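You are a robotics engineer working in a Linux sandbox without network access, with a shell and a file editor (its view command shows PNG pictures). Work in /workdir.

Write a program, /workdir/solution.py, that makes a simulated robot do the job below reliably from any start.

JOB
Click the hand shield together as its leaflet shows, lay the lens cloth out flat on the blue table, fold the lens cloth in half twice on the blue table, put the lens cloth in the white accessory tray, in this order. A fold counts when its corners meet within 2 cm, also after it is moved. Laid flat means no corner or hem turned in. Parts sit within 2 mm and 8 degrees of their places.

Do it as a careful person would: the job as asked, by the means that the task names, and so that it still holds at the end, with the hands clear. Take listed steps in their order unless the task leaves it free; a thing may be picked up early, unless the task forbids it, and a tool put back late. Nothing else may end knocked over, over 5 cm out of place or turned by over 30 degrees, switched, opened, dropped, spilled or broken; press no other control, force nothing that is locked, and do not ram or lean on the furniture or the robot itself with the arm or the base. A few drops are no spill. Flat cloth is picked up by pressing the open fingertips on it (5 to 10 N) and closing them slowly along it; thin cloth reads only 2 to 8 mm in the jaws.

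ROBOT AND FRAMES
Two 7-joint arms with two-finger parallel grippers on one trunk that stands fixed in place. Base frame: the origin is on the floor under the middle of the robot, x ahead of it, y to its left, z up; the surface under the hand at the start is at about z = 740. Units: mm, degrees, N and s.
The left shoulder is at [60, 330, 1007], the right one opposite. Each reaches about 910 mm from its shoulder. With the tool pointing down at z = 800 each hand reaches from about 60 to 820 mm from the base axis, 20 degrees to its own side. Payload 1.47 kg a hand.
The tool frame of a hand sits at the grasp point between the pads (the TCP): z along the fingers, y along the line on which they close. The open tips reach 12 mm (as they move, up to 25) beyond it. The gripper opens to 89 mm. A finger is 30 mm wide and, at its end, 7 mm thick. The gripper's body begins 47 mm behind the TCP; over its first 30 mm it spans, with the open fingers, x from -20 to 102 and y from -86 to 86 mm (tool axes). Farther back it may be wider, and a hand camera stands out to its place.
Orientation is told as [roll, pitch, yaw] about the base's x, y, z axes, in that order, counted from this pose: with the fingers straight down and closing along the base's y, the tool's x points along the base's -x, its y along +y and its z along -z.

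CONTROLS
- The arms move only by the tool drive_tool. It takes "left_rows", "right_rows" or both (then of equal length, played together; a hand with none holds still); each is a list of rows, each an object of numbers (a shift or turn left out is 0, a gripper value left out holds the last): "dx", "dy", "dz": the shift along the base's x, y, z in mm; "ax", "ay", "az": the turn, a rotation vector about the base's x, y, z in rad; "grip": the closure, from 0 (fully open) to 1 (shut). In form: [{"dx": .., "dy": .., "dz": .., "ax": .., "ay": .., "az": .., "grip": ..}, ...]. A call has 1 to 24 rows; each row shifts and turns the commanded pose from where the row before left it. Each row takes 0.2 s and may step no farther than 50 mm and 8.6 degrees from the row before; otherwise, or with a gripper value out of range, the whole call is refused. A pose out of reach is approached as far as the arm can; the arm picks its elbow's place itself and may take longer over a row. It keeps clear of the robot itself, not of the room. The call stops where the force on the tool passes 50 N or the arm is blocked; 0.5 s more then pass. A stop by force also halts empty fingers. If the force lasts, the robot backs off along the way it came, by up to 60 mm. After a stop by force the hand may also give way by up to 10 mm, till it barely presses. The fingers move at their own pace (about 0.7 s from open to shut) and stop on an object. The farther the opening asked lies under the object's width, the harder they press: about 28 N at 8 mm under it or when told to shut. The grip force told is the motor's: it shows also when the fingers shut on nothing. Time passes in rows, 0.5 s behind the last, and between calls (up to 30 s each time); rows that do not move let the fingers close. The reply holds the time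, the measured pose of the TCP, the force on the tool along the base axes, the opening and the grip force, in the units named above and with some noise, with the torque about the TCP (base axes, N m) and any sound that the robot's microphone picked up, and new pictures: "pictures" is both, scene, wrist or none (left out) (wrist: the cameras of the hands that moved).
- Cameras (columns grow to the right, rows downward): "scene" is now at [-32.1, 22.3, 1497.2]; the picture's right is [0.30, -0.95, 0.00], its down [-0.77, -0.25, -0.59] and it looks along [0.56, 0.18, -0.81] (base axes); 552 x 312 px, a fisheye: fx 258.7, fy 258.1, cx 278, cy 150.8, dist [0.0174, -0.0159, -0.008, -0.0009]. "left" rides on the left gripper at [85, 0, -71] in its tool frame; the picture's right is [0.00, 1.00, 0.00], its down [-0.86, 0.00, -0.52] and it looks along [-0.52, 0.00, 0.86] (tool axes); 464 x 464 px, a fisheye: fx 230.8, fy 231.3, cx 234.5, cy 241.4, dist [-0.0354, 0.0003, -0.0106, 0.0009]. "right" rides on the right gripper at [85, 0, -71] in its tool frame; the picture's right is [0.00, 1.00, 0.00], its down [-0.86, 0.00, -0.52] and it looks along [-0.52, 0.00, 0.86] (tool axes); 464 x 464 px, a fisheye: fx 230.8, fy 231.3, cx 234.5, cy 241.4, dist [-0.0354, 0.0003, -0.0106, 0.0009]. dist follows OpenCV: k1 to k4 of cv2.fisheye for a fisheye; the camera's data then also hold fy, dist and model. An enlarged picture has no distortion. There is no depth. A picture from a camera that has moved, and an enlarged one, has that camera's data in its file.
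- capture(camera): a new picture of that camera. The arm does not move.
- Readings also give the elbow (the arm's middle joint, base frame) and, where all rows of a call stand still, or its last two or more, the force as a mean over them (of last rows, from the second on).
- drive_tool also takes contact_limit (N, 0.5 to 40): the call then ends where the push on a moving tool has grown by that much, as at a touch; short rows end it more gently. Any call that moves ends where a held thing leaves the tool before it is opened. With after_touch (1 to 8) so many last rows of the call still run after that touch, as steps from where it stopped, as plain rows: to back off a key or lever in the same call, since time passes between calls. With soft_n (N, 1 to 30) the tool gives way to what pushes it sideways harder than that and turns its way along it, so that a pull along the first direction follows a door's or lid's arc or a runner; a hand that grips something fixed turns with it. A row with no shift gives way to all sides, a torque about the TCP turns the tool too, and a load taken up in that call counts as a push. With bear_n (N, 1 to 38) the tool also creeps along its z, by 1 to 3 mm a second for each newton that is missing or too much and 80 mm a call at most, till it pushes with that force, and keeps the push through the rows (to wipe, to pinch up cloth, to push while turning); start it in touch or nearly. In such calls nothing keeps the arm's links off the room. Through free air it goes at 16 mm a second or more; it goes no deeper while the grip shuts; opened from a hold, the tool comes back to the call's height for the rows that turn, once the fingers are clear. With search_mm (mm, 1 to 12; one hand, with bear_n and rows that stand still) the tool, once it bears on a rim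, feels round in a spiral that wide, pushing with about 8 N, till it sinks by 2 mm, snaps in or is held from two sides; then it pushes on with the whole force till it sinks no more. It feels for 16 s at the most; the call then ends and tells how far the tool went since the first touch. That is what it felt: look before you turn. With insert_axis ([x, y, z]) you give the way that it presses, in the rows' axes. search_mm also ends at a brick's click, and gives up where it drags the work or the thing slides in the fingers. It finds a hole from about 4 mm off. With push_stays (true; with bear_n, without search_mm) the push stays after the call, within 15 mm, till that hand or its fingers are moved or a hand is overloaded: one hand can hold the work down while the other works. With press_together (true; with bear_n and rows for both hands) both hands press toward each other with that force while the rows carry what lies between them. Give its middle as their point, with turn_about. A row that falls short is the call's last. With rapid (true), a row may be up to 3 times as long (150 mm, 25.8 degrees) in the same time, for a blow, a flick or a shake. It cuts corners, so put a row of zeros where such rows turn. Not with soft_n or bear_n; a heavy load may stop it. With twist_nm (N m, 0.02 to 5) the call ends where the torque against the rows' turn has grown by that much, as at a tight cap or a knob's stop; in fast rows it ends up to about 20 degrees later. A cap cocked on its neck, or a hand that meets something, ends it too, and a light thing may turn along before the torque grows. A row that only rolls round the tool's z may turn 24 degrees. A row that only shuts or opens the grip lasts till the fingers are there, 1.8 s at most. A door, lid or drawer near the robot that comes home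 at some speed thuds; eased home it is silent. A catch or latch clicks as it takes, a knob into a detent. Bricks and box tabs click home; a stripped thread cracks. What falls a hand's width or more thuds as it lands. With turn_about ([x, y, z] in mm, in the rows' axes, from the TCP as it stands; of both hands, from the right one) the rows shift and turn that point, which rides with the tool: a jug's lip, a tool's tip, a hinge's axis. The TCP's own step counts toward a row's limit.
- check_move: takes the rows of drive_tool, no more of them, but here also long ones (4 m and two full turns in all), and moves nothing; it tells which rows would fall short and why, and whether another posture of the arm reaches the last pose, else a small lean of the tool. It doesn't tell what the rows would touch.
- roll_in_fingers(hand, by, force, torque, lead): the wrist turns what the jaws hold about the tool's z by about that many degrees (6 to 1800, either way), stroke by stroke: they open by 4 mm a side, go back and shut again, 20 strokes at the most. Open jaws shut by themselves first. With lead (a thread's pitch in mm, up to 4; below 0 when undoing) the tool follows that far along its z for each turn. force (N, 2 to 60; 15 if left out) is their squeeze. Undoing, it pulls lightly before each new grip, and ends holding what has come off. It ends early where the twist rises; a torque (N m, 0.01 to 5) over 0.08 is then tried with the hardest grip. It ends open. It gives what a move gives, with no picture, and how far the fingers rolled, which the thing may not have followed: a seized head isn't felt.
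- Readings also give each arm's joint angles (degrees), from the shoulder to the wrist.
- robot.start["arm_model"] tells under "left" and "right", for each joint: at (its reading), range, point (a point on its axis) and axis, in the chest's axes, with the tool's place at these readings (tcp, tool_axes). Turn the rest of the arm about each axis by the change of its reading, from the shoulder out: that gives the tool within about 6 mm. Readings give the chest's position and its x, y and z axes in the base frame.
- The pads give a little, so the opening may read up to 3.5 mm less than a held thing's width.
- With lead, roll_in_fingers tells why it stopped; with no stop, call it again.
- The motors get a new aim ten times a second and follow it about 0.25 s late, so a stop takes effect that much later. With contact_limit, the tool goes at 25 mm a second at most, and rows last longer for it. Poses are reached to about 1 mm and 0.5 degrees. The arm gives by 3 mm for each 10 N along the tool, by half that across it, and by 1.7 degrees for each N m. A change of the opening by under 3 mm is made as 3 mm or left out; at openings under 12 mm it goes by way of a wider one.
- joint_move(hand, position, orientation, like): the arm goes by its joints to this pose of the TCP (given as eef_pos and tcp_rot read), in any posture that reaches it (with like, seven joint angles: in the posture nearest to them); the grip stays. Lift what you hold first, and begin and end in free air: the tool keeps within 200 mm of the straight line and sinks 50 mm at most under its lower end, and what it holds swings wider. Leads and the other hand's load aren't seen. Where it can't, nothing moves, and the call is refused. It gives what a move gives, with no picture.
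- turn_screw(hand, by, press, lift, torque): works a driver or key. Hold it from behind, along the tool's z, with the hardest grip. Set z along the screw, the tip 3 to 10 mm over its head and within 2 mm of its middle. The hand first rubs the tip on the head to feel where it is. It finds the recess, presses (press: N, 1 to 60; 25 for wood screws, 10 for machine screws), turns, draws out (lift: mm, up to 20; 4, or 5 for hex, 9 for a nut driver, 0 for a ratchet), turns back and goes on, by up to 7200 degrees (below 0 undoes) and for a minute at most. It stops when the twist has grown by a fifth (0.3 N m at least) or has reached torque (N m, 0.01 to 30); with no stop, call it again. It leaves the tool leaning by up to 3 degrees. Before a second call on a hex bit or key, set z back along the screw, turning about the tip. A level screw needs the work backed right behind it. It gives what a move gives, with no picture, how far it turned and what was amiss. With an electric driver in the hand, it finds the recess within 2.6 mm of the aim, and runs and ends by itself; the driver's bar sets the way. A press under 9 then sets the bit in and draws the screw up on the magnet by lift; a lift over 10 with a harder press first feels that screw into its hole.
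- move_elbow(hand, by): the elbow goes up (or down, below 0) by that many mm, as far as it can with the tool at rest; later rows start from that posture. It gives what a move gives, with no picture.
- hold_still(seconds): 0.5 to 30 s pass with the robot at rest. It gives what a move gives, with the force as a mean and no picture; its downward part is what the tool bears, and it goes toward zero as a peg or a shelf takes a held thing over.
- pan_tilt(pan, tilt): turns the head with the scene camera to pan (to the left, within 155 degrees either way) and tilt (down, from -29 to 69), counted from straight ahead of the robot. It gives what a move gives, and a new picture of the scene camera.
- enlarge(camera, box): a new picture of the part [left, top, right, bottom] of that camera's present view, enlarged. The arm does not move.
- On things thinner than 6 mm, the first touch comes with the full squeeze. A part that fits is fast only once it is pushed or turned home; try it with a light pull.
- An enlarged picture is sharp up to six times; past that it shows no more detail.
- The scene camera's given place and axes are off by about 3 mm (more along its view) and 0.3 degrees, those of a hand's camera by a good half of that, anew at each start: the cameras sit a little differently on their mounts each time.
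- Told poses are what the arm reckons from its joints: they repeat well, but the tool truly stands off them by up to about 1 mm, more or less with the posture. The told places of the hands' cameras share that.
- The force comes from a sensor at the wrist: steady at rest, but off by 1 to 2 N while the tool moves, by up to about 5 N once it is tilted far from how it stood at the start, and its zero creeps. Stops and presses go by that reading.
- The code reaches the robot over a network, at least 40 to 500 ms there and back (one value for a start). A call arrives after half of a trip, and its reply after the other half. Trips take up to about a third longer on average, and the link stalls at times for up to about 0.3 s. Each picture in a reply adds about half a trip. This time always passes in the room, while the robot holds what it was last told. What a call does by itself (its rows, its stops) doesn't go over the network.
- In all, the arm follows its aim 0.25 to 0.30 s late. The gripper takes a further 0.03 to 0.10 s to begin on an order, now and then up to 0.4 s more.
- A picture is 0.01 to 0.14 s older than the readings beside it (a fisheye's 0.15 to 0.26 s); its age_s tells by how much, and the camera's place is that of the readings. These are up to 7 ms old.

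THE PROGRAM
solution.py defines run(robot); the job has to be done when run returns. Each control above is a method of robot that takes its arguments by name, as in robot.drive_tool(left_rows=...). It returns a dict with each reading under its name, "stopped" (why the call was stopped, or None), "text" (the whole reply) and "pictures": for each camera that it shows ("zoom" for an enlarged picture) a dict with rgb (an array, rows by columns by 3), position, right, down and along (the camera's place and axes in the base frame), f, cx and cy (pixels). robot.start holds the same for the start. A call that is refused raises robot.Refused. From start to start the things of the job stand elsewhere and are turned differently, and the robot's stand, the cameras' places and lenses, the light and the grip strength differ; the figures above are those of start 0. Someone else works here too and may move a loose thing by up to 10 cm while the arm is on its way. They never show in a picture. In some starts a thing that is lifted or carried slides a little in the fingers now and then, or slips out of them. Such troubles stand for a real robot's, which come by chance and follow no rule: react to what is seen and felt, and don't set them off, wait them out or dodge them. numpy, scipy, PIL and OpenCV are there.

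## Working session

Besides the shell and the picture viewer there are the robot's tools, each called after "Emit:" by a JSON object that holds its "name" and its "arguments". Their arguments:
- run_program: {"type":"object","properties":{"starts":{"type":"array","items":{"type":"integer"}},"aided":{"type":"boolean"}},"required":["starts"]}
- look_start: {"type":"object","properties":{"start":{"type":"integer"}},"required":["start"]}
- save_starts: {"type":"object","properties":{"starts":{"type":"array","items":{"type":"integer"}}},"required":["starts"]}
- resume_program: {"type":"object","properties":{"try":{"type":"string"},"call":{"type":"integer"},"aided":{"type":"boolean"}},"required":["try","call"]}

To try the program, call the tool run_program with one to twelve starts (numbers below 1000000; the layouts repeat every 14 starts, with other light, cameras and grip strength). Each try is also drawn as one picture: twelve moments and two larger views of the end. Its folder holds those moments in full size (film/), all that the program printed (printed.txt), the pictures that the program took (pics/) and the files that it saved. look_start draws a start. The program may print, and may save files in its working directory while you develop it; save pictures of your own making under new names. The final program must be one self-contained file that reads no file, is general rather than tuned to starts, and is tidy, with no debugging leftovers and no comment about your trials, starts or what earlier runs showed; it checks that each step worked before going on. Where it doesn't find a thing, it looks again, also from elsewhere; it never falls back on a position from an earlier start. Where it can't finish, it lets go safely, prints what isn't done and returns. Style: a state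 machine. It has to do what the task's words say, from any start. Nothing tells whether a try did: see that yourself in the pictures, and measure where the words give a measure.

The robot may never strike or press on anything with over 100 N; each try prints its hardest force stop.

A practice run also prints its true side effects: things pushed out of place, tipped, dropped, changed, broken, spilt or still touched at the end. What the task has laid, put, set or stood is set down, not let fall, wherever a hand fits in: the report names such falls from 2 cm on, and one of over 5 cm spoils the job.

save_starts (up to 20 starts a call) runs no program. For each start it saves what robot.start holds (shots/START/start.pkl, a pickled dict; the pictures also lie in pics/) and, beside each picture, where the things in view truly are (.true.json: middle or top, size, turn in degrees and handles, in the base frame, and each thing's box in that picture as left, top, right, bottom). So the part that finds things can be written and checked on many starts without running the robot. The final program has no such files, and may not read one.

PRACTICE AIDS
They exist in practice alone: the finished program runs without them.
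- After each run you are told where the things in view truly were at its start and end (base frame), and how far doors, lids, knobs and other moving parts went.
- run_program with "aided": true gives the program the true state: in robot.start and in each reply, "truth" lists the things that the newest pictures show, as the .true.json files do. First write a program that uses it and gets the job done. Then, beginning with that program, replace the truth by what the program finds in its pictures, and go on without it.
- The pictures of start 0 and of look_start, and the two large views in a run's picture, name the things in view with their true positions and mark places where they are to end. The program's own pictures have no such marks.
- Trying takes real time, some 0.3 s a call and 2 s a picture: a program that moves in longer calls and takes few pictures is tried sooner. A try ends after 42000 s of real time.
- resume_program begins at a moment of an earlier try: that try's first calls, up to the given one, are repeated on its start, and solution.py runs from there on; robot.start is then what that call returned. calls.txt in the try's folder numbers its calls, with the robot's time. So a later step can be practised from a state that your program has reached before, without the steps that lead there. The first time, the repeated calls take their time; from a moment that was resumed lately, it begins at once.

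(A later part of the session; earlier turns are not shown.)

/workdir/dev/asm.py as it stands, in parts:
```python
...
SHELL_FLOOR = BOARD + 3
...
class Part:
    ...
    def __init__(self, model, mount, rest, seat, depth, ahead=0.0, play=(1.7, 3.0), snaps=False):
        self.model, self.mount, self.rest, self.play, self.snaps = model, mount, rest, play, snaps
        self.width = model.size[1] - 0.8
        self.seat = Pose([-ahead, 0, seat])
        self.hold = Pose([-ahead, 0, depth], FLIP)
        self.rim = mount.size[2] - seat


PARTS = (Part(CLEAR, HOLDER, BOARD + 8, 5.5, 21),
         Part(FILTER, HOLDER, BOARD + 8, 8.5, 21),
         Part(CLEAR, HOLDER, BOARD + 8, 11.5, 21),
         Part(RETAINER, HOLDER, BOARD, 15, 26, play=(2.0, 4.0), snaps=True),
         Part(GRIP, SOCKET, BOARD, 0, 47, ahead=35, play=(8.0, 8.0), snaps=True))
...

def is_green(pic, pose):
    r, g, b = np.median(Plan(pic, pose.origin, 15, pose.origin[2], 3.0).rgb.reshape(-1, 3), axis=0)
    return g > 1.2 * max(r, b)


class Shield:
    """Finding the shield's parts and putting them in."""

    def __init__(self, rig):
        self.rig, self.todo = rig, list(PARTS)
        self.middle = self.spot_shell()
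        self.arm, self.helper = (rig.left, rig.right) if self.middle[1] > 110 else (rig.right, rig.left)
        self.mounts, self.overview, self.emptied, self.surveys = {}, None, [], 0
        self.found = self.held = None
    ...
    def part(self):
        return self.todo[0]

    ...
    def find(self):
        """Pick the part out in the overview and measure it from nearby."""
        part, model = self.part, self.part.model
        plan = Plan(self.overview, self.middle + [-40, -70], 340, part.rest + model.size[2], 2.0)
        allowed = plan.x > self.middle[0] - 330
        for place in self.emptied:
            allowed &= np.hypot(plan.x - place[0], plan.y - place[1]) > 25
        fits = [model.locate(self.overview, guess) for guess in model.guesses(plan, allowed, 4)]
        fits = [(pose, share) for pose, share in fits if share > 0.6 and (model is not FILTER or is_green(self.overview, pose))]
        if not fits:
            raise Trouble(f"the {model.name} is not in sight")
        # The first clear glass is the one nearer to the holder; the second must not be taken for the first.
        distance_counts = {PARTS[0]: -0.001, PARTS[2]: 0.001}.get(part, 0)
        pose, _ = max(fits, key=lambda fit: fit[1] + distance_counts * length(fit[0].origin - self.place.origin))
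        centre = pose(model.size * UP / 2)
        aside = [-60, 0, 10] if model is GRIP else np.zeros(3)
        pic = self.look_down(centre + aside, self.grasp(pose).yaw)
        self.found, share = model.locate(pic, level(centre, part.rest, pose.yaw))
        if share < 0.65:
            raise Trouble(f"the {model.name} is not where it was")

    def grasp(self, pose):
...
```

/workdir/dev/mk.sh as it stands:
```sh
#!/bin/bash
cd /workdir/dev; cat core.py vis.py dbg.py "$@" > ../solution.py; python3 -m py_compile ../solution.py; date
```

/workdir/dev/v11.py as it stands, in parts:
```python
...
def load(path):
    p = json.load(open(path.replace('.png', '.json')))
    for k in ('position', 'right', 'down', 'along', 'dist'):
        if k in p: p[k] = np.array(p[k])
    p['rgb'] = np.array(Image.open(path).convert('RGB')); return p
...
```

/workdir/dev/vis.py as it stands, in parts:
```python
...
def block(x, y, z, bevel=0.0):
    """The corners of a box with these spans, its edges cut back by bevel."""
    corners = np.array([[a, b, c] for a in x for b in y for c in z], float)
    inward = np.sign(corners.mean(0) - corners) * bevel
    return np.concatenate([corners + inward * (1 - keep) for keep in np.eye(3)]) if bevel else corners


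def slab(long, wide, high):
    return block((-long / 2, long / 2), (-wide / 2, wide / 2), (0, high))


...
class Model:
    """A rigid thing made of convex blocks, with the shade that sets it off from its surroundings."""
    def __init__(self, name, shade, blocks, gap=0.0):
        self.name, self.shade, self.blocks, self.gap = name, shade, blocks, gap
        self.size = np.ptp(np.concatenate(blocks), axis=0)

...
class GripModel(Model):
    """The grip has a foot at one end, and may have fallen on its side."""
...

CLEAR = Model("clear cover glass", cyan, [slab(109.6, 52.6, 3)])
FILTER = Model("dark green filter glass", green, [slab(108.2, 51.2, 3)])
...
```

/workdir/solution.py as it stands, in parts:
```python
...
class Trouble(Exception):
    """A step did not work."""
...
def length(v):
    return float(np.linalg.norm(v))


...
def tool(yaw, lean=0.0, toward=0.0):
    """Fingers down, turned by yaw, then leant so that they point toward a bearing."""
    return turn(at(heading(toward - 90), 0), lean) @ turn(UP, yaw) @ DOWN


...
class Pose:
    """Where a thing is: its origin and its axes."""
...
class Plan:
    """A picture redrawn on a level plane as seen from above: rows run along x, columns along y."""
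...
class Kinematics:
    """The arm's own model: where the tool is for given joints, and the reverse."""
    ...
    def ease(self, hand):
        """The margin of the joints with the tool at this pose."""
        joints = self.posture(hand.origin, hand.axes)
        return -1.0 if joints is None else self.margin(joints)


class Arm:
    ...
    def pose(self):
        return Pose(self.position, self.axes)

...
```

View /workdir/pics/m.png

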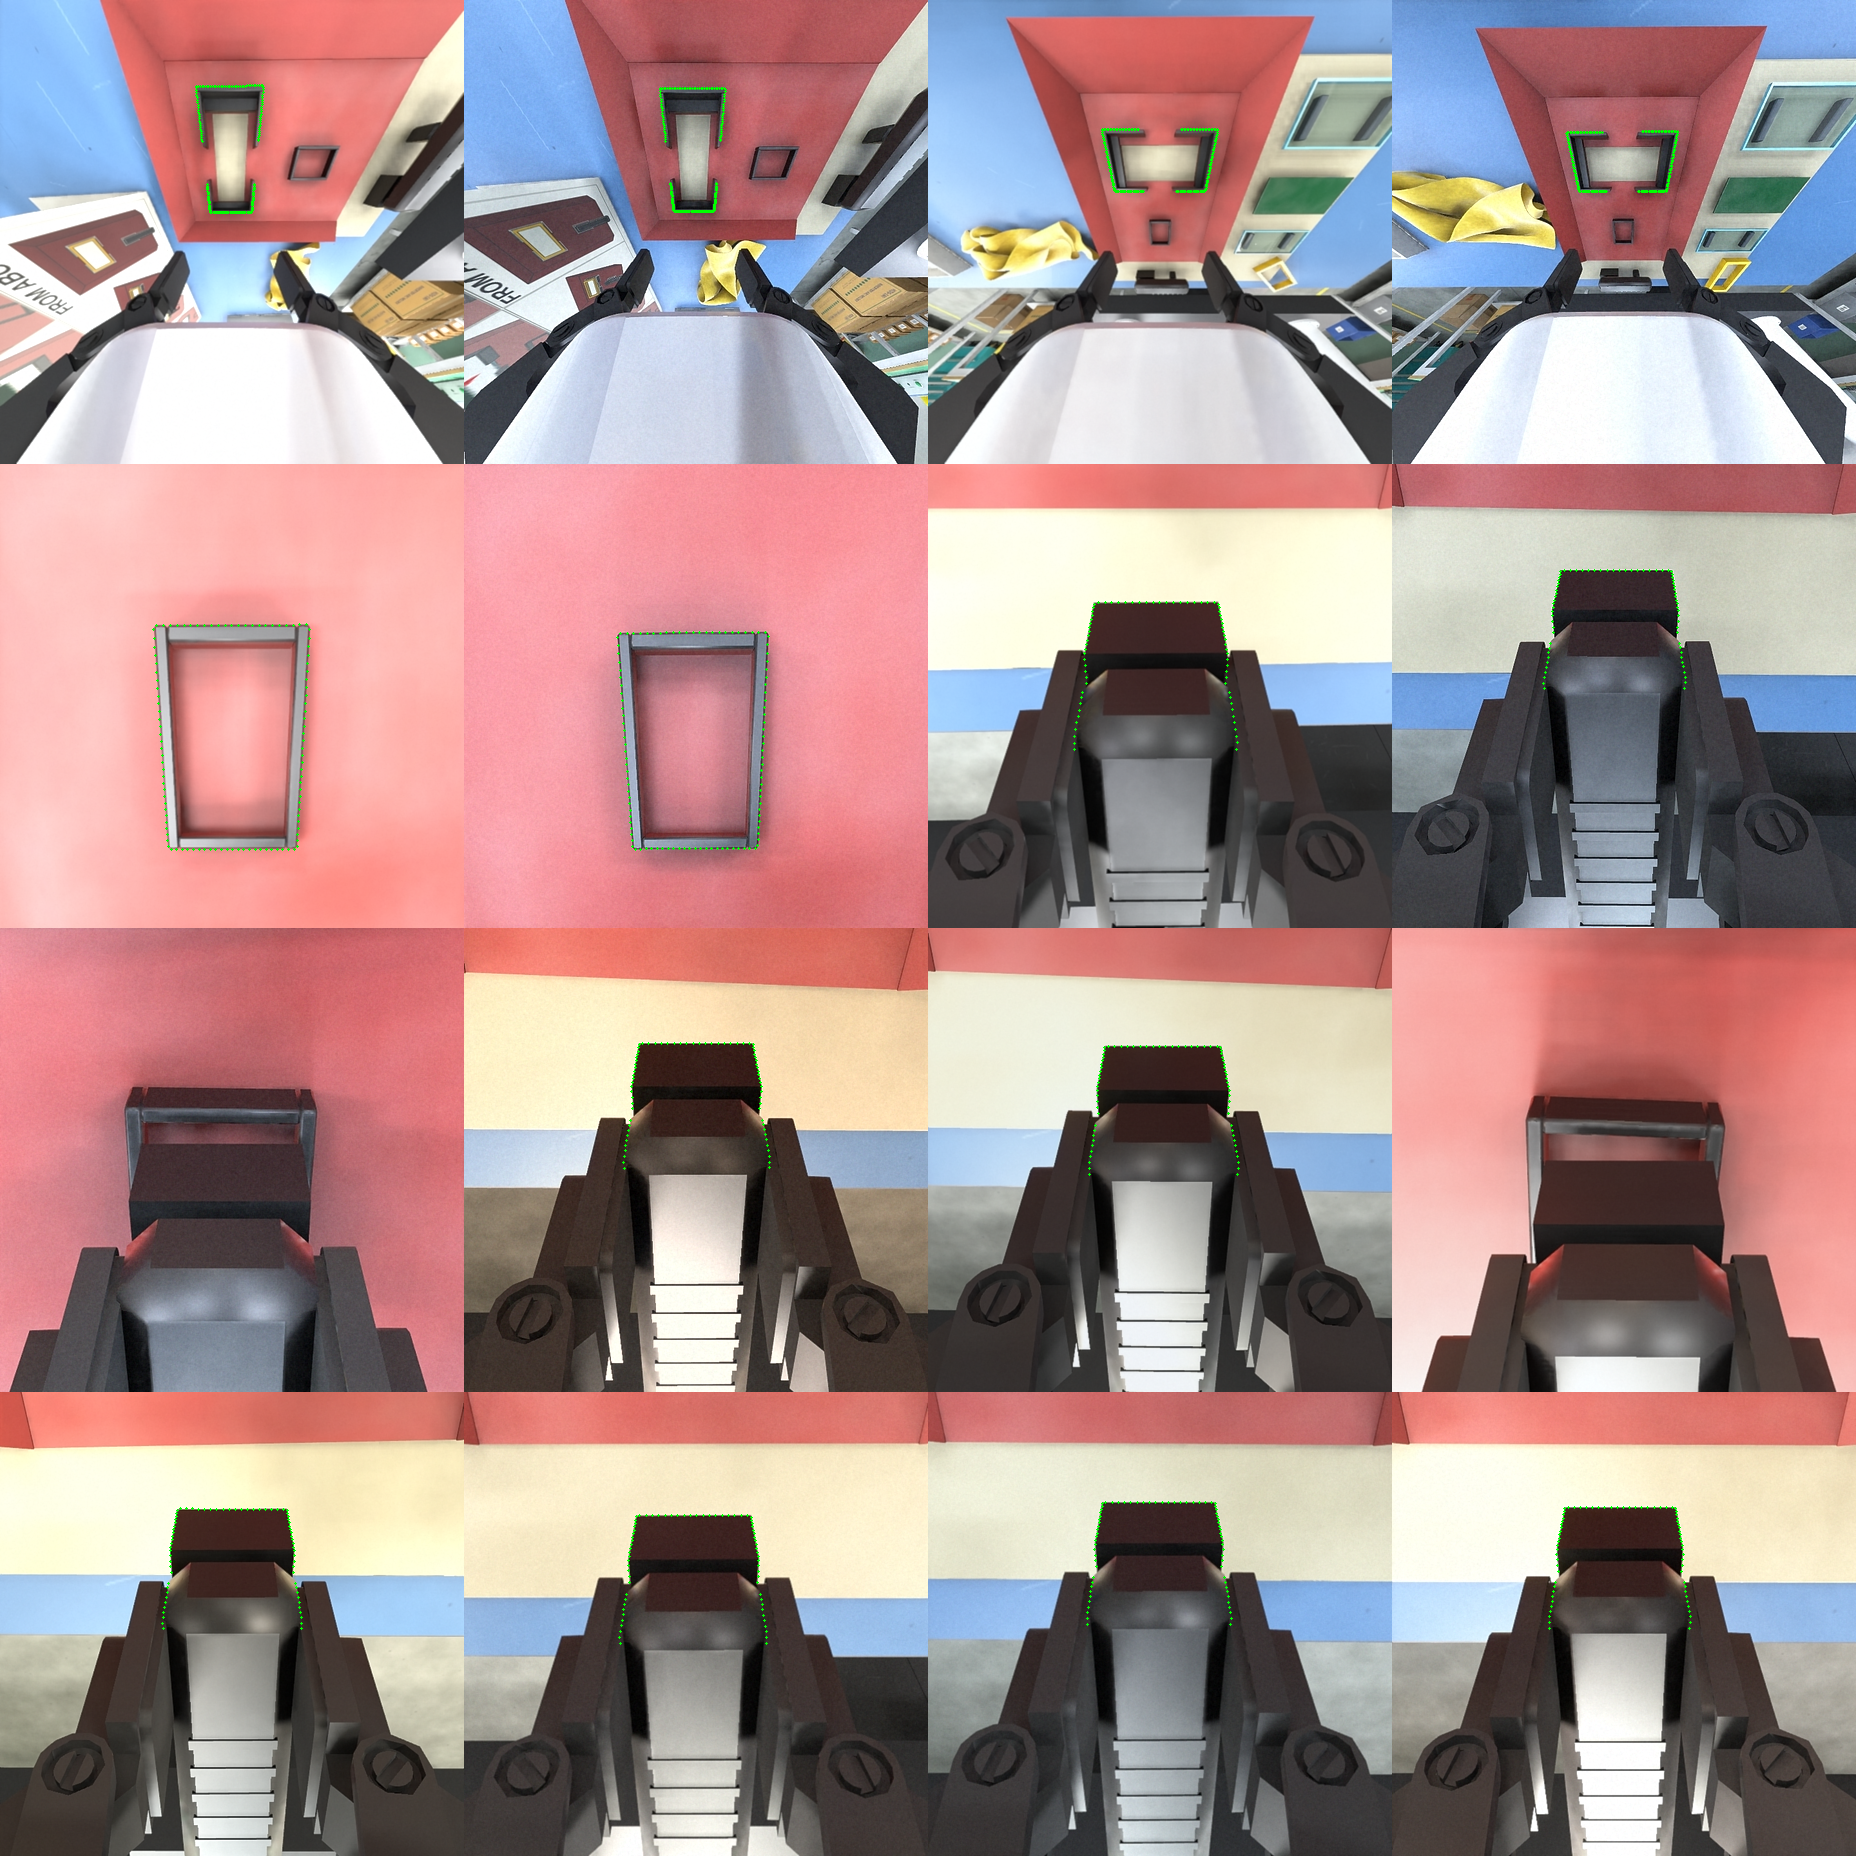

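```bash
cd /workdir/dev; python3 - <<'E'
v = open('vis.py').read()
v = v.replace('''def slab(long, wide, high):
    return block((-long / 2, long / 2), (-wide / 2, wide / 2), (0, high))''', '''def slab(long, wide, low, high):
    return block((-long / 2, long / 2), (-wide / 2, wide / 2), (low, high))''')
v = v.replace("self.size = np.ptp(np.concatenate(blocks), axis=0)", "self.size = np.concatenate(blocks).max(0) * [2, 2, 1]")
v = v[:v.index("CLEAR = Model")] + '''CLEAR = Model("clear cover glass", cyan, [slab(108.4, 51.4, 0, 3)])
FILTER = Model("dark green filter glass", green, [slab(108, 51, 2.5, 3)])
RETAINER = Model("yellow retainer", amber, [slab(108.3, 51.3, 0, 12)])
GRIP = GripModel("black grip", black, [block((-55, 55), (-14, 14), (20, 42), 4.5), block((15, 55), (-14.2, 14.2), (0, 20)),
                                       block((-32, -20), (-6, 6), (0, 20))])
HOLDER = Model("window holder", not_red, [slab(115.2, 58.2, 18.2, 18.5)], gap=40)
SOCKET = Model("grip socket", not_red, [slab(47.2, 35.2, 9.2, 9.5)])


'''
open('vis.py', 'w').write(v)
s = open('asm.py').read()
s = s.replace('''        fits = [(pose, share) for pose, share in fits if share > 0.6 and (model is not FILTER or is_green(self.overview, pose))]
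''', '''        fits = [(pose, share) for pose, share in fits if share > 0.6 and self.is_part(self.overview, pose)]
''')
s = s.replace('''        if share < 0.65:
            raise Trouble(f"the {model.name} is not where it was")
''', '''        if share < 0.65 or not self.is_part(pic, self.found):
            raise Trouble(f"the {model.name} is not where it was")

    def is_part(self, pic, pose):
        """The glasses are of one size: the filter is green, and so is only a clear one that lies on it."""
        r, g, b = np.median(Plan(pic, pose.origin, 15, pose.origin[2], 3.0).rgb.reshape(-1, 3), axis=0)
        is_green, in_holder = g > 1.2 * max(r, b), length(pose.origin - self.mounts[HOLDER].origin) < 45
        if self.part.model is CLEAR:
            return not is_green or (in_holder and self.part is PARTS[2] and pose.origin[2] > SHELL_FLOOR + 13)
        return is_green or self.part.model is not FILTER
''')
a = s.index('def is_green(pic'); b = s.index('class Shield')
s = s[:a] + s[b:]
s = s.replace("self.width = model.size[1] - 0.8", "self.width = model.size[1] - 0.3")
open('asm.py', 'w').write(s)
E
./mk.sh asm.py top_asm.py; python3 - <<'E'
import sys, pickle; sys.path.insert(0, '/workdir')
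from solution import *
st = pickle.load(open('/workdir/shots/1/start.pkl', 'rb')); K = Kinematics(st['arm_model']['right'], np.array(st['chest position']), st['chest axes'])
for p in ((650, 58, 824), (650, 58, 780), (655, 63, 824), (650, -27, 860), (535, 58, 845), (690, -138, 779)): print(p, K.ease(Pose(p, tool(270))))
E
```

```text
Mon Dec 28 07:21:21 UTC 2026
(650, 58, 824) 25.902791948721777
(650, 58, 780) 28.16931760980215
(655, 63, 824) 19.587625284447576
(650, -27, 860) 47.66990863157807
(535, 58, 845) 67.17532034510597
(690, -138, 779) 53.09762172561163
```

Emit:
{"name": "run_program", "arguments": {"starts": [42,52,46,49], "aided": true}}

```text
start 42: the program ran to its end; ended at 142 s after 96 calls; force stops 0; side effects: none; picture: runs/026_start42/film.png
truly, at the start (base frame, mm): clear cover glass middle [640.0, 12.0, 759.0], turned -90.0 degrees; dark green filter glass middle [560.0, 12.0, 759.0], turned -90.0 degrees; clear cover glass middle [480.0, 12.0, 759.0], turned -90.0 degrees; yellow glass retainer middle [360.0, -14.0, 756.0], turned 65.0 degrees; black shield grip middle [346.0, 214.0, 762.0], turned 180.0 degrees; lens cloth middle [489.0, 511.0, 760.0], its own corners [[486.0, 614.0, 741.0], [547.0, 531.0, 741.0], [427.0, 400.0, 741.0], [446.0, 423.0, 780.0]], 22% lying open; blue table top [670.0, 490.0, 740.0], turned -90.0 degrees; white accessory tray top [519.0, 743.0, 744.0], turned -71.0 degrees; hand shield middle [554.0, 208.0, 766.0], turned -90.0 degrees; short kitting board middle [520.0, 130.0, 749.0], turned -90.0 degrees; shield leaflet middle [833.0, 427.0, 873.0], turned -97.0 degrees
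truly, at the end (base frame, mm): clear cover glass middle [596.0, 203.0, 773.0], turned -90.0 degrees; dark green filter glass middle [561.0, 11.0, 759.0], turned -91.0 degrees; clear cover glass middle [480.0, 12.0, 759.0], turned -90.0 degrees; yellow glass retainer middle [360.0, -14.0, 756.0], turned 65.0 degrees; black shield grip middle [346.0, 214.0, 762.0], turned 180.0 degrees; lens cloth middle [489.0, 511.0, 760.0], its own corners [[486.0, 614.0, 741.0], [547.0, 531.0, 741.0], [427.0, 400.0, 741.0], [446.0, 423.0, 780.0]], 22% lying open; white accessory tray top [519.0, 743.0, 744.0], turned -71.0 degrees; short kitting board middle [520.0, 130.0, 749.0], turned -90.0 degrees; hand shield middle [554.0, 208.0, 766.0], turned -90.0 degrees
SURVEY the window holder is not where it was
SEAT_PART the clear cover glass jams
CHECK_PART the window holder is not where it was
SURVEY the window holder is not where it was
LINE_UP the window holder is not where it was
GIVE_UP 141.5

start 52: the program ran to its end; ended at 146 s after 110 calls; force stops 1, the hardest at 50 N; side effects: none; picture: runs/026_start52/film.png
truly, at the start (base frame, mm): clear cover glass middle [640.0, 12.0, 759.0], turned -90.0 degrees; dark green filter glass middle [560.0, 12.0, 759.0], turned -90.0 degrees; clear cover glass middle [480.0, 12.0, 759.0], turned -90.0 degrees; yellow glass retainer middle [355.0, -69.0, 753.0], turned 83.0 degrees; black shield grip middle [374.0, 258.0, 764.0], turned 21.0 degrees; lens cloth middle [520.0, 543.0, 760.0], its own corners [[517.0, 641.0, 741.0], [579.0, 552.0, 741.0], [447.0, 447.0, 742.0], [474.0, 462.0, 744.0]], 26% lying open; blue table top [670.0, 490.0, 740.0], turned -90.0 degrees; white accessory tray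 top [512.0, 785.0, 744.0], turned -105.0 degrees; hand shield middle [554.0, 208.0, 766.0], turned -90.0 degrees; short kitting board middle [520.0, 130.0, 749.0], turned -90.0 degrees; shield leaflet middle [803.0, 402.0, 873.0], turned -91.0 degrees
truly, at the end (base frame, mm): clear cover glass middle [647.0, 8.0, 759.0], turned -88.0 degrees; dark green filter glass middle [560.0, 12.0, 759.0], turned -90.0 degrees; clear cover glass middle [481.0, 12.0, 759.0], turned -90.0 degrees; yellow glass retainer middle [355.0, -69.0, 753.0], turned 83.0 degrees; black shield grip middle [374.0, 258.0, 764.0], turned 21.0 degrees; lens cloth middle [520.0, 543.0, 760.0], its own corners [[517.0, 641.0, 741.0], [579.0, 552.0, 741.0], [447.0, 447.0, 742.0], [474.0, 462.0, 744.0]], 26% lying open; blue table top [670.0, 490.0, 740.0], turned -90.0 degrees; white accessory tray top [512.0, 785.0, 744.0], turned -105.0 degrees; hand shield middle [554.0, 208.0, 766.0], turned -90.0 degrees; short kitting board middle [520.0, 130.0, 749.0], turned -90.0 degrees; shield leaflet middle [803.0, 402.0, 873.0], turned -91.0 degrees
SEAT_PART the clear cover glass jams
SEAT_PART the clear cover glass jams
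PICK_PART stopped in row 2 (left hand): the force on the tool passed its limit at 50 N (the readings are from after the stop); the commanded pose is now the measured one
SEAT_PART the clear cover glass jams
SURVEY the window holder is not where it was
GIVE_UP 146.2

start 46: the program ran to its end; ended at 114 s after 81 calls; force stops 0; side effects: none; picture: runs/026_start46/film.png
truly, at the start (base frame, mm): clear cover glass middle [690.0, -138.0, 759.0], turned -90.0 degrees; dark green filter glass middle [610.0, -138.0, 759.0], turned -90.0 degrees; clear cover glass middle [530.0, -138.0, 759.0], turned -90.0 degrees; yellow glass retainer middle [412.0, -225.0, 753.0], turned 81.0 degrees; black shield grip middle [434.0, 55.0, 771.0], turned 0.0 degrees; lens cloth middle [524.0, 328.0, 759.0], its own corners [[500.0, 421.0, 741.0], [573.0, 345.0, 741.0], [487.0, 219.0, 741.0], [482.0, 248.0, 741.0]], 19% lying open; blue table top [720.0, 340.0, 740.0], turned -90.0 degrees; white accessory tray top [551.0, 582.0, 744.0], turned -72.0 degrees; short kitting board middle [570.0, -20.0, 749.0], turned -90.0 degrees; hand shield middle [604.0, 58.0, 766.0], turned -90.0 degrees
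truly, at the end (base frame, mm): clear cover glass middle [652.0, 23.0, 774.0], turned -97.0 degrees; dark green filter glass middle [610.0, -138.0, 759.0], turned -90.0 degrees; clear cover glass middle [530.0, -138.0, 759.0], turned -90.0 degrees; yellow glass retainer middle [412.0, -225.0, 753.0], turned 81.0 degrees; black shield grip middle [434.0, 55.0, 771.0], turned 0.0 degrees; lens cloth middle [524.0, 328.0, 759.0], its own corners [[500.0, 421.0, 741.0], [573.0, 345.0, 741.0], [487.0, 219.0, 741.0], [482.0, 248.0, 741.0]], 19% lying open; blue table top [720.0, 340.0, 740.0], turned -90.0 degrees; white accessory tray top [551.0, 582.0, 744.0], turned -72.0 degrees; short kitting board middle [570.0, -20.0, 749.0], turned -90.0 degrees; hand shield middle [604.0, 58.0, 766.0], turned -90.0 degrees; white accessory tray middle [551.0, 582.0, 755.0], turned -72.0 degrees; shield leaflet middle [902.0, 272.0, 873.0], turned -93.0 degrees
LINE_UP the window holder is not where it was
SEAT_PART the clear cover glass jams
LINE_UP stopped in row 5 (right hand): the held thing left the tool; the commanded pose is now the measured one
SURVEY the window holder is not where it was
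SURVEY the window holder is not where it was
GIVE_UP 114.0

start 49: the program ran to its end; ended at 192 s after 129 calls; force stops 0; side effects: none; picture: runs/026_start49/film.png
truly, at the start (base frame, mm): clear cover glass middle [690.0, -188.0, 759.0], turned -90.0 degrees; dark green filter glass middle [610.0, -188.0, 759.0], turned -90.0 degrees; clear cover glass middle [530.0, -188.0, 759.0], turned -90.0 degrees; yellow glass retainer middle [446.0, -244.0, 756.0], turned 113.0 degrees; black shield grip middle [434.0, 5.0, 771.0], turned 0.0 degrees; lens cloth middle [575.0, 262.0, 760.0], its own corners [[566.0, 359.0, 741.0], [634.0, 281.0, 743.0], [538.0, 159.0, 741.0], [574.0, 181.0, 760.0]], 19% lying open; blue table top [720.0, 290.0, 740.0], turned -90.0 degrees; white accessory tray top [634.0, 535.0, 744.0], turned -92.0 degrees; hand shield middle [604.0, 8.0, 766.0], turned -90.0 degrees; short kitting board middle [570.0, -70.0, 749.0], turned -90.0 degrees; shield leaflet middle [885.0, 170.0, 873.0], turned -81.0 degrees; white accessory tray middle [634.0, 535.0, 755.0], turned -92.0 degrees
truly, at the end (base frame, mm): clear cover glass middle [650.0, 9.0, 760.0], turned -90.0 degrees; dark green filter glass middle [650.0, 9.0, 763.0], turned -90.0 degrees; clear cover glass middle [530.0, -188.0, 759.0], turned -90.0 degrees; yellow glass retainer middle [446.0, -244.0, 756.0], turned 113.0 degrees; black shield grip middle [434.0, 5.0, 771.0], turned 0.0 degrees; lens cloth middle [575.0, 262.0, 760.0], its own corners [[566.0, 359.0, 741.0], [634.0, 281.0, 743.0], [538.0, 159.0, 741.0], [574.0, 181.0, 760.0]], 19% lying open; blue table top [720.0, 290.0, 740.0], turned -90.0 degrees; white accessory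 tray top [634.0, 535.0, 744.0], turned -92.0 degrees; short kitting board middle [570.0, -70.0, 749.0], turned -90.0 degrees; hand shield middle [603.0, 8.0, 766.0], turned -90.0 degrees; shield leaflet middle [885.0, 170.0, 873.0], turned -81.0 degrees; white accessory tray middle [634.0, 535.0, 755.0], turned -92.0 degrees
LINE_UP the window holder is not where it was
LINE_UP the part has slid in the fingers
CHECK_PART the part does not sit in its place
PICK_PART the dark green filter glass is not in the fingers
FIND_PART the dark green filter glass is not where it was
GIVE_UP 192.2
```

```bash
cd /workdir; ls runs | tail -20; cat dev/core.py
```

```text
024_start16
024_start17
024_start18
024_start19
024_start21
024_start23
024_start25
024_start27
025_start42
025_start43
025_start44
025_start45
025_start46
025_start49
025_start52
025_start53
026_start42
026_start46
026_start49
026_start52
import math
from enum import Enum

import cv2
import numpy as np
from scipy import ndimage, optimize
from scipy.spatial.transform import Rotation

DOWN = np.diag([-1.0, 1.0, -1.0])
UP = np.array([0.0, 0.0, 1.0])
CAMERA_IN_TOOL = np.array([85.0, 0.0, -71.0])
STILL = [{}, {}]
TABLE = 740.0


class Trouble(Exception):
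    """A step did not work."""


# ---------------------------------------------------------------- geometry

def unit(v):
    v = np.asarray(v, float)
    return v / max(np.linalg.norm(v), 1e-9)


def length(v):
    return float(np.linalg.norm(v))


def at(xy, z):
    return np.array([xy[0], xy[1], z], float)


def heading(degrees):
    return np.array([math.cos(math.radians(degrees)), math.sin(math.radians(degrees))])


def bearing(v):
    return math.degrees(math.atan2(v[1], v[0]))


def wrap(degrees, period=360.0):
    return (degrees + period / 2) % period - period / 2


def turn(axis, degrees):
    return Rotation.from_rotvec(unit(axis) * math.radians(degrees)).as_matrix()


def rotvec(matrix):
    return Rotation.from_matrix(matrix).as_rotvec()


def tool(yaw, lean=0.0, toward=0.0):
    """Fingers down, turned by yaw, then leant so that they point toward a bearing."""
    return turn(at(heading(toward - 90), 0), lean) @ turn(UP, yaw) @ DOWN


def frame(along, closing):
    """The tool's axes from the way the fingers point and the line on which they close."""
    z = unit(along)
    y = unit(closing - z * np.dot(closing, z))
    return np.column_stack([np.cross(y, z), y, z])


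def angles_of(axes):
    return [float(a) for a in Rotation.from_matrix(axes @ DOWN.T).as_euler("xyz", degrees=True)]


def grip_for(opening):
    return float(np.clip(1 - opening / 88.8, 0, 1))


class Pose:
    """Where a thing is: its origin and its axes."""

    def __init__(self, origin, axes=np.eye(3)):
        self.origin, self.axes = np.array(origin, float), axes

    @property
    def yaw(self):
        return bearing(self.axes[:, 0])

    @property
    def tilt(self):
        return math.degrees(math.acos(np.clip(self.axes[2, 2], -1, 1)))

    def __call__(self, points):
        return self.origin + np.asarray(points, float) @ self.axes.T

    def __matmul__(self, other):
        return Pose(self(other.origin), self.axes @ other.axes)

    def inverse(self):
        return Pose(-self.origin @ self.axes, self.axes.T)

    def nudged(self, by):
        """Shifted (mm) and turned (degrees) along its own axes."""
        return self @ Pose(by[:3], Rotation.from_rotvec(by[3:], degrees=True).as_matrix())


def level(xy, z, yaw):
    return Pose(at(xy, z), turn(UP, yaw))


# ---------------------------------------------------------------- cameras

def project(pic, points):
    d = np.asarray(points, float) - pic["position"]
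    x, y, z = d @ pic["right"], d @ pic["down"], d @ pic["along"]
    if pic.get("model") == "fisheye":
        r = np.maximum(np.hypot(x, y), 1e-9)
        t = np.arctan2(r, z)
        s = t * np.polyval(np.r_[pic["dist"][::-1], 1], t * t) / r
    else:
        s = 1 / np.maximum(z, 1e-6)
    return np.stack([pic["cx"] + pic["f"] * x * s, pic["cy"] + pic.get("fy", pic["f"]) * y * s], -1)


def rays(pic, pixels):
    pixels = np.asarray(pixels, float)
    x = (pixels[..., 0] - pic["cx"]) / pic["f"]
    y = (pixels[..., 1] - pic["cy"]) / pic.get("fy", pic["f"])
    z = np.ones_like(x)
    if pic.get("model") == "fisheye":
        r = np.maximum(np.hypot(x, y), 1e-9)
        t = r.copy()
        for _ in range(8):
            t = r / np.polyval(np.r_[pic["dist"][::-1], 1], np.minimum(t, 1.5) ** 2)
        x, y, z = x * np.sin(t) / r, y * np.sin(t) / r, np.cos(t)
    d = x[..., None] * pic["right"] + y[..., None] * pic["down"] + z[..., None] * pic["along"]
    return d / np.linalg.norm(d, axis=-1, keepdims=True)


def on_plane(pic, pixels, z):
    d = rays(pic, pixels)
    return pic["position"] + d * ((z - pic["position"][2]) / d[..., 2])[..., None]


def mounted(pic, hand):
    """A hand camera's data with the tool at this pose."""
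    return dict(pic, position=hand(CAMERA_IN_TOOL), right=hand.axes[:, 1],
                down=hand.axes @ [-0.856, 0, -0.517], along=hand.axes @ [-0.517, 0, 0.856])


def box_round(pic, points):
    """The part of the picture that holds these points."""
    pixels = project(pic, points)
    height, width = pic["rgb"].shape[:2]
    low = np.clip(pixels.min(0), 0, [width - 20, height - 20])
    high = np.clip(pixels.max(0), low + 20, [width, height])
    return [int(low[0]), int(low[1]), int(high[0]), int(high[1])]


def square(centre, half, z):
    return np.array([[centre[0] + a * half, centre[1] + b * half, z] for a in (-1, 0, 1) for b in (-1, 0, 1)])


class Plan:
    """A picture redrawn on a level plane as seen from above: rows run along x, columns along y."""

    def __init__(self, pic, centre, half, z, step=1.0):
        self.pic, self.z, self.step = pic, z, step
        half = np.broadcast_to(half, 2)
        self.origin = np.asarray(centre[:2], float) - half
        i, j = np.mgrid[:int(2 * half[0] / step) + 1, :int(2 * half[1] / step) + 1]
        self.x, self.y = self.origin[0] + i * step, self.origin[1] + j * step
        pixels = project(pic, np.dstack([self.x, self.y, np.full(i.shape, z)])).astype(np.float32)
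        height, width = pic["rgb"].shape[:2]
        self.seen = (pixels >= 0).all(2) & (pixels[..., 0] <= width - 1) & (pixels[..., 1] <= height - 1)
        self.rgb = cv2.remap(np.ascontiguousarray(pic["rgb"]), pixels[..., 0], pixels[..., 1], cv2.INTER_LINEAR)

    def place(self, cells):
        """Base x, y of (column, row) cells."""
        return self.origin + np.asarray(cells, float)[..., ::-1] * self.step

    def cell(self, xy):
        return ((np.asarray(xy, float)[..., :2] - self.origin) / self.step)[..., ::-1]


# ---------------------------------------------------------------- arms

class Kinematics:
    """The arm's own model: where the tool is for given joints, and the reverse."""

    def __init__(self, model, chest, chest_axes):
        axes = np.array(chest_axes, float).T
        self.zero = np.radians(model["at"])
        self.limits = np.radians(model["range"])
        self.points = np.array(model["point"]) @ axes.T + chest
        self.axes = np.array([unit(axes @ a) for a in model["axis"]])
        self.tcp = axes @ model["tcp"] + chest
        self.tool = axes @ np.array(model["tool_axes"]).T
        self.shoulder = self.points[0]

    def forward(self, joints):
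        spin, shift = np.eye(3), np.zeros(3)
        points, axes = [], []
        turns = Rotation.from_rotvec(self.axes * (joints - self.zero)[:, None]).as_matrix()
        for point, axis, step in zip(self.points, self.axes, turns):
            points.append(spin @ point + shift)
            axes.append(spin @ axis)
            shift = shift + spin @ (point - step @ point)
            spin = spin @ step
        return spin @ self.tcp + shift, spin @ self.tool, np.array(points), np.array(axes)

    def solve(self, position, axes, seed):
        """Joints near the seed that reach the pose, or None."""
        joints = np.array(seed, float)
        for _ in range(60):
            p, r, points, joint_axes = self.forward(joints)
            error = np.r_[(position - p) / 300, rotvec(axes @ r.T)]
            if length(error) < 1e-3:
                return joints
            jacobian = np.vstack([np.cross(joint_axes, p - points).T / 300, joint_axes.T])
            step = jacobian.T @ np.linalg.solve(jacobian @ jacobian.T + 2e-3 * np.eye(6), error)
            joints = joints + step * min(1, 0.4 / max(np.abs(step).max(), 1e-9))
        return None

    def margin(self, joints):
        """Degrees left to the nearest joint limit or to the stretched elbow."""
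        room = np.minimum(joints - self.limits[:, 0], self.limits[:, 1] - joints)
        return float(min(np.degrees(room).min(), np.degrees(joints[3]) - 22))

    def posture(self, position, axes):
        """Elbow-up joints for the pose, or None."""
        reach = position - self.shoulder
        first = math.radians(bearing(reach)) * self.axes[0][2]
        best = None
        for last in (-2.0, 0.0, 2.0):
            joints = self.solve(position, axes, [first, 0.3, 0, 1.7, 0, 1.2, last])
            if joints is not None:
                joints[6] = wrap(joints[6], 2 * math.pi)
                cost = abs(joints[2]) + abs(joints[4])
                if self.margin(joints) > 0 and (best is None or cost < best[0]):
                    best = cost, joints
        return None if best is None else best[1]

    def ease(self, hand):
        """The margin of the joints with the tool at this pose."""
        joints = self.posture(hand.origin, hand.axes)
        return -1.0 if joints is None else self.margin(joints)


class Arm:
    """One arm with its camera. It keeps track of the commanded pose, from which drive_tool's rows count."""

    def __init__(self, rig, name):
        start = rig.robot.start
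        self.rig, self.name, self.side = rig, name, 1 if name == "left" else -1
        self.model = Kinematics(start["arm_model"][name], np.array(start["chest position"]), start["chest axes"])
        self.lens, self.eye = None, CAMERA_IN_TOOL
        self.sync()

    def reading(self, key):
        return self.rig.last[f"{self.name}_{key}"]

    @property
    def position(self):
        return np.array(self.reading("eef_pos"), float)

    @property
    def axes(self):
        return Rotation.from_euler("xyz", self.reading("tcp_rot"), degrees=True).as_matrix() @ DOWN

    @property
    def pose(self):
        return Pose(self.position, self.axes)

    @property
    def joints(self):
        return np.radians(self.reading("joint angles"))

    @property
    def opening(self):
        return float(self.reading("grip_width"))

    @property
    def force(self):
        return np.array(self.reading("wrist_force"), float)

    @property
    def torque(self):
        return 1000 * np.array(self.reading("torque"), float)

    def holds(self, width):
        return abs(self.opening - width) < 4.5 and self.reading("grasp_force") > 6

    def sync(self):
        self.aim, self.aim_axes = self.position, self.axes

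    def rows(self, position=None, axes=None, opening=None, speed=240.0, count=None):
        """Rows for a straight move from the commanded pose, which is moved on to its end."""
        position = self.aim if position is None else np.asarray(position, float)
        axes = self.aim_axes if axes is None else axes
        shift, spin = position - self.aim, rotvec(axes @ self.aim_axes.T)
        count = count or max(1, math.ceil(length(shift) / (0.2 * speed)), math.ceil(length(spin) / 0.145))
        row = dict(zip(("dx", "dy", "dz", "ax", "ay", "az"), map(float, np.r_[shift, spin] / count)))
        if opening is not None:
            row["grip"] = grip_for(opening)
        self.aim, self.aim_axes = position.copy(), axes
        return [dict(row) for _ in range(count)]

    def drive(self, rows, **options):
        return self.rig.drive({self: rows}, **options)

    def move(self, position=None, axes=None, opening=None, speed=240.0, **options):
        return self.drive(self.rows(position, axes, opening, speed), **options)

    def feel(self, position, limit=4.0):
        """Move slowly; tells whether the tool touched something on the way."""
        return bool(self.move(position, speed=25, contact_limit=limit)["stopped"])

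    def home_in(self, goal):
        """Correct the command until the readings show the goal."""
        for _ in range(4):
            miss, twist = goal.origin - self.position, goal.axes @ self.axes.T
            if length(miss[:2]) < 0.45 and length(rotvec(twist) * [0.5, 0.5, 1]) < 0.007:
                return
            self.drive(self.rows(self.aim + 0.8 * miss, Rotation.from_rotvec(0.8 * rotvec(twist)).as_matrix() @ self.aim_axes) + STILL)

    def travel(self, position, axes, opening=None):
        """Go through free air to a pose, by the joints where a straight move would wind up the wrist."""
        position = np.asarray(position, float)
        goal = self.model.posture(position, axes)
        if goal is None:
            raise Trouble(f"the {self.name} hand does not reach {np.round(position)}")
        if np.abs(goal - self.joints)[[2, 4]].max() > 1.2 or not self.passable(position, axes):
            self.move(at(self.aim, max(self.aim[2], 910)))
            self.aim, self.aim_axes = at(position, max(position[2], 910)), axes
            self.rig.note(self.rig.robot.joint_move(hand=self.name, position=self.aim.tolist(),
                                                    orientation=angles_of(axes), like=np.degrees(goal).tolist()))
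            self.sync()
        self.drive(self.rows(position, axes, opening) + STILL)

    def passable(self, position, axes):
        """Whether the joints keep off their limits on the straight way to a pose."""
        joints, spin = self.joints, rotvec(axes @ self.aim_axes.T)
        count = max(1, math.ceil(length(position - self.aim) / 120), math.ceil(length(spin) / 0.5))
        for s in np.arange(1, count + 1) / count:
            joints = self.model.solve(self.aim + s * (position - self.aim),
                                      Rotation.from_rotvec(s * spin).as_matrix() @ self.aim_axes, joints)
            if joints is None or self.model.margin(joints) < 3:
                return False
        return True

    def park(self):
        self.travel([330, 480 * self.side, 1020], tool(180))

    def look(self, points=None):
        """A picture of the hand's camera, enlarged round the points if there are any."""
        if points is None:
            pic = self.rig.capture(self.name)
        else:
            pic = self.rig.enlarge(self.name, box_round(mounted(self.lens, self.pose), points))
        return dict(pic, position=self.pose(self.eye))


class Rig:
    """The robot with its two arms and its latest readings."""

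    def __init__(self, robot):
        self.robot, self.last = robot, robot.start
        self.arms = self.left, self.right = Arm(self, "left"), Arm(self, "right")

    def note(self, reply):
        self.last = {**self.last, **reply}
        return reply

    def drive(self, plan, **options):
        """Play rows for one or both arms. Any stop but an expected touch is a Trouble."""
        count = max(len(rows) for rows in plan.values())
        plan = {arm: rows + [{}] * (count - len(rows)) for arm, rows in plan.items()}
        for first in range(0, count, 24):
            part = {f"{arm.name}_rows": rows[first:first + 24] for arm, rows in plan.items()}
            reply = self.note(self.robot.drive_tool(**part, **options))
            if reply["stopped"]:
                break
        for arm in plan:
            if reply["stopped"] or "bear_n" in options or length(arm.aim - arm.position) > 12 + length(arm.force):
                arm.sync()
        if reply["stopped"] and not ("contact_limit" in options and "changed by" in reply["stopped"]):
            raise Trouble(reply["stopped"])
        return reply

    def capture(self, camera):
        return self.robot.capture(camera=camera)["pictures"][camera]

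    def enlarge(self, camera, box):
        return self.robot.enlarge(camera=camera, box=box)["pictures"]["zoom"]
```

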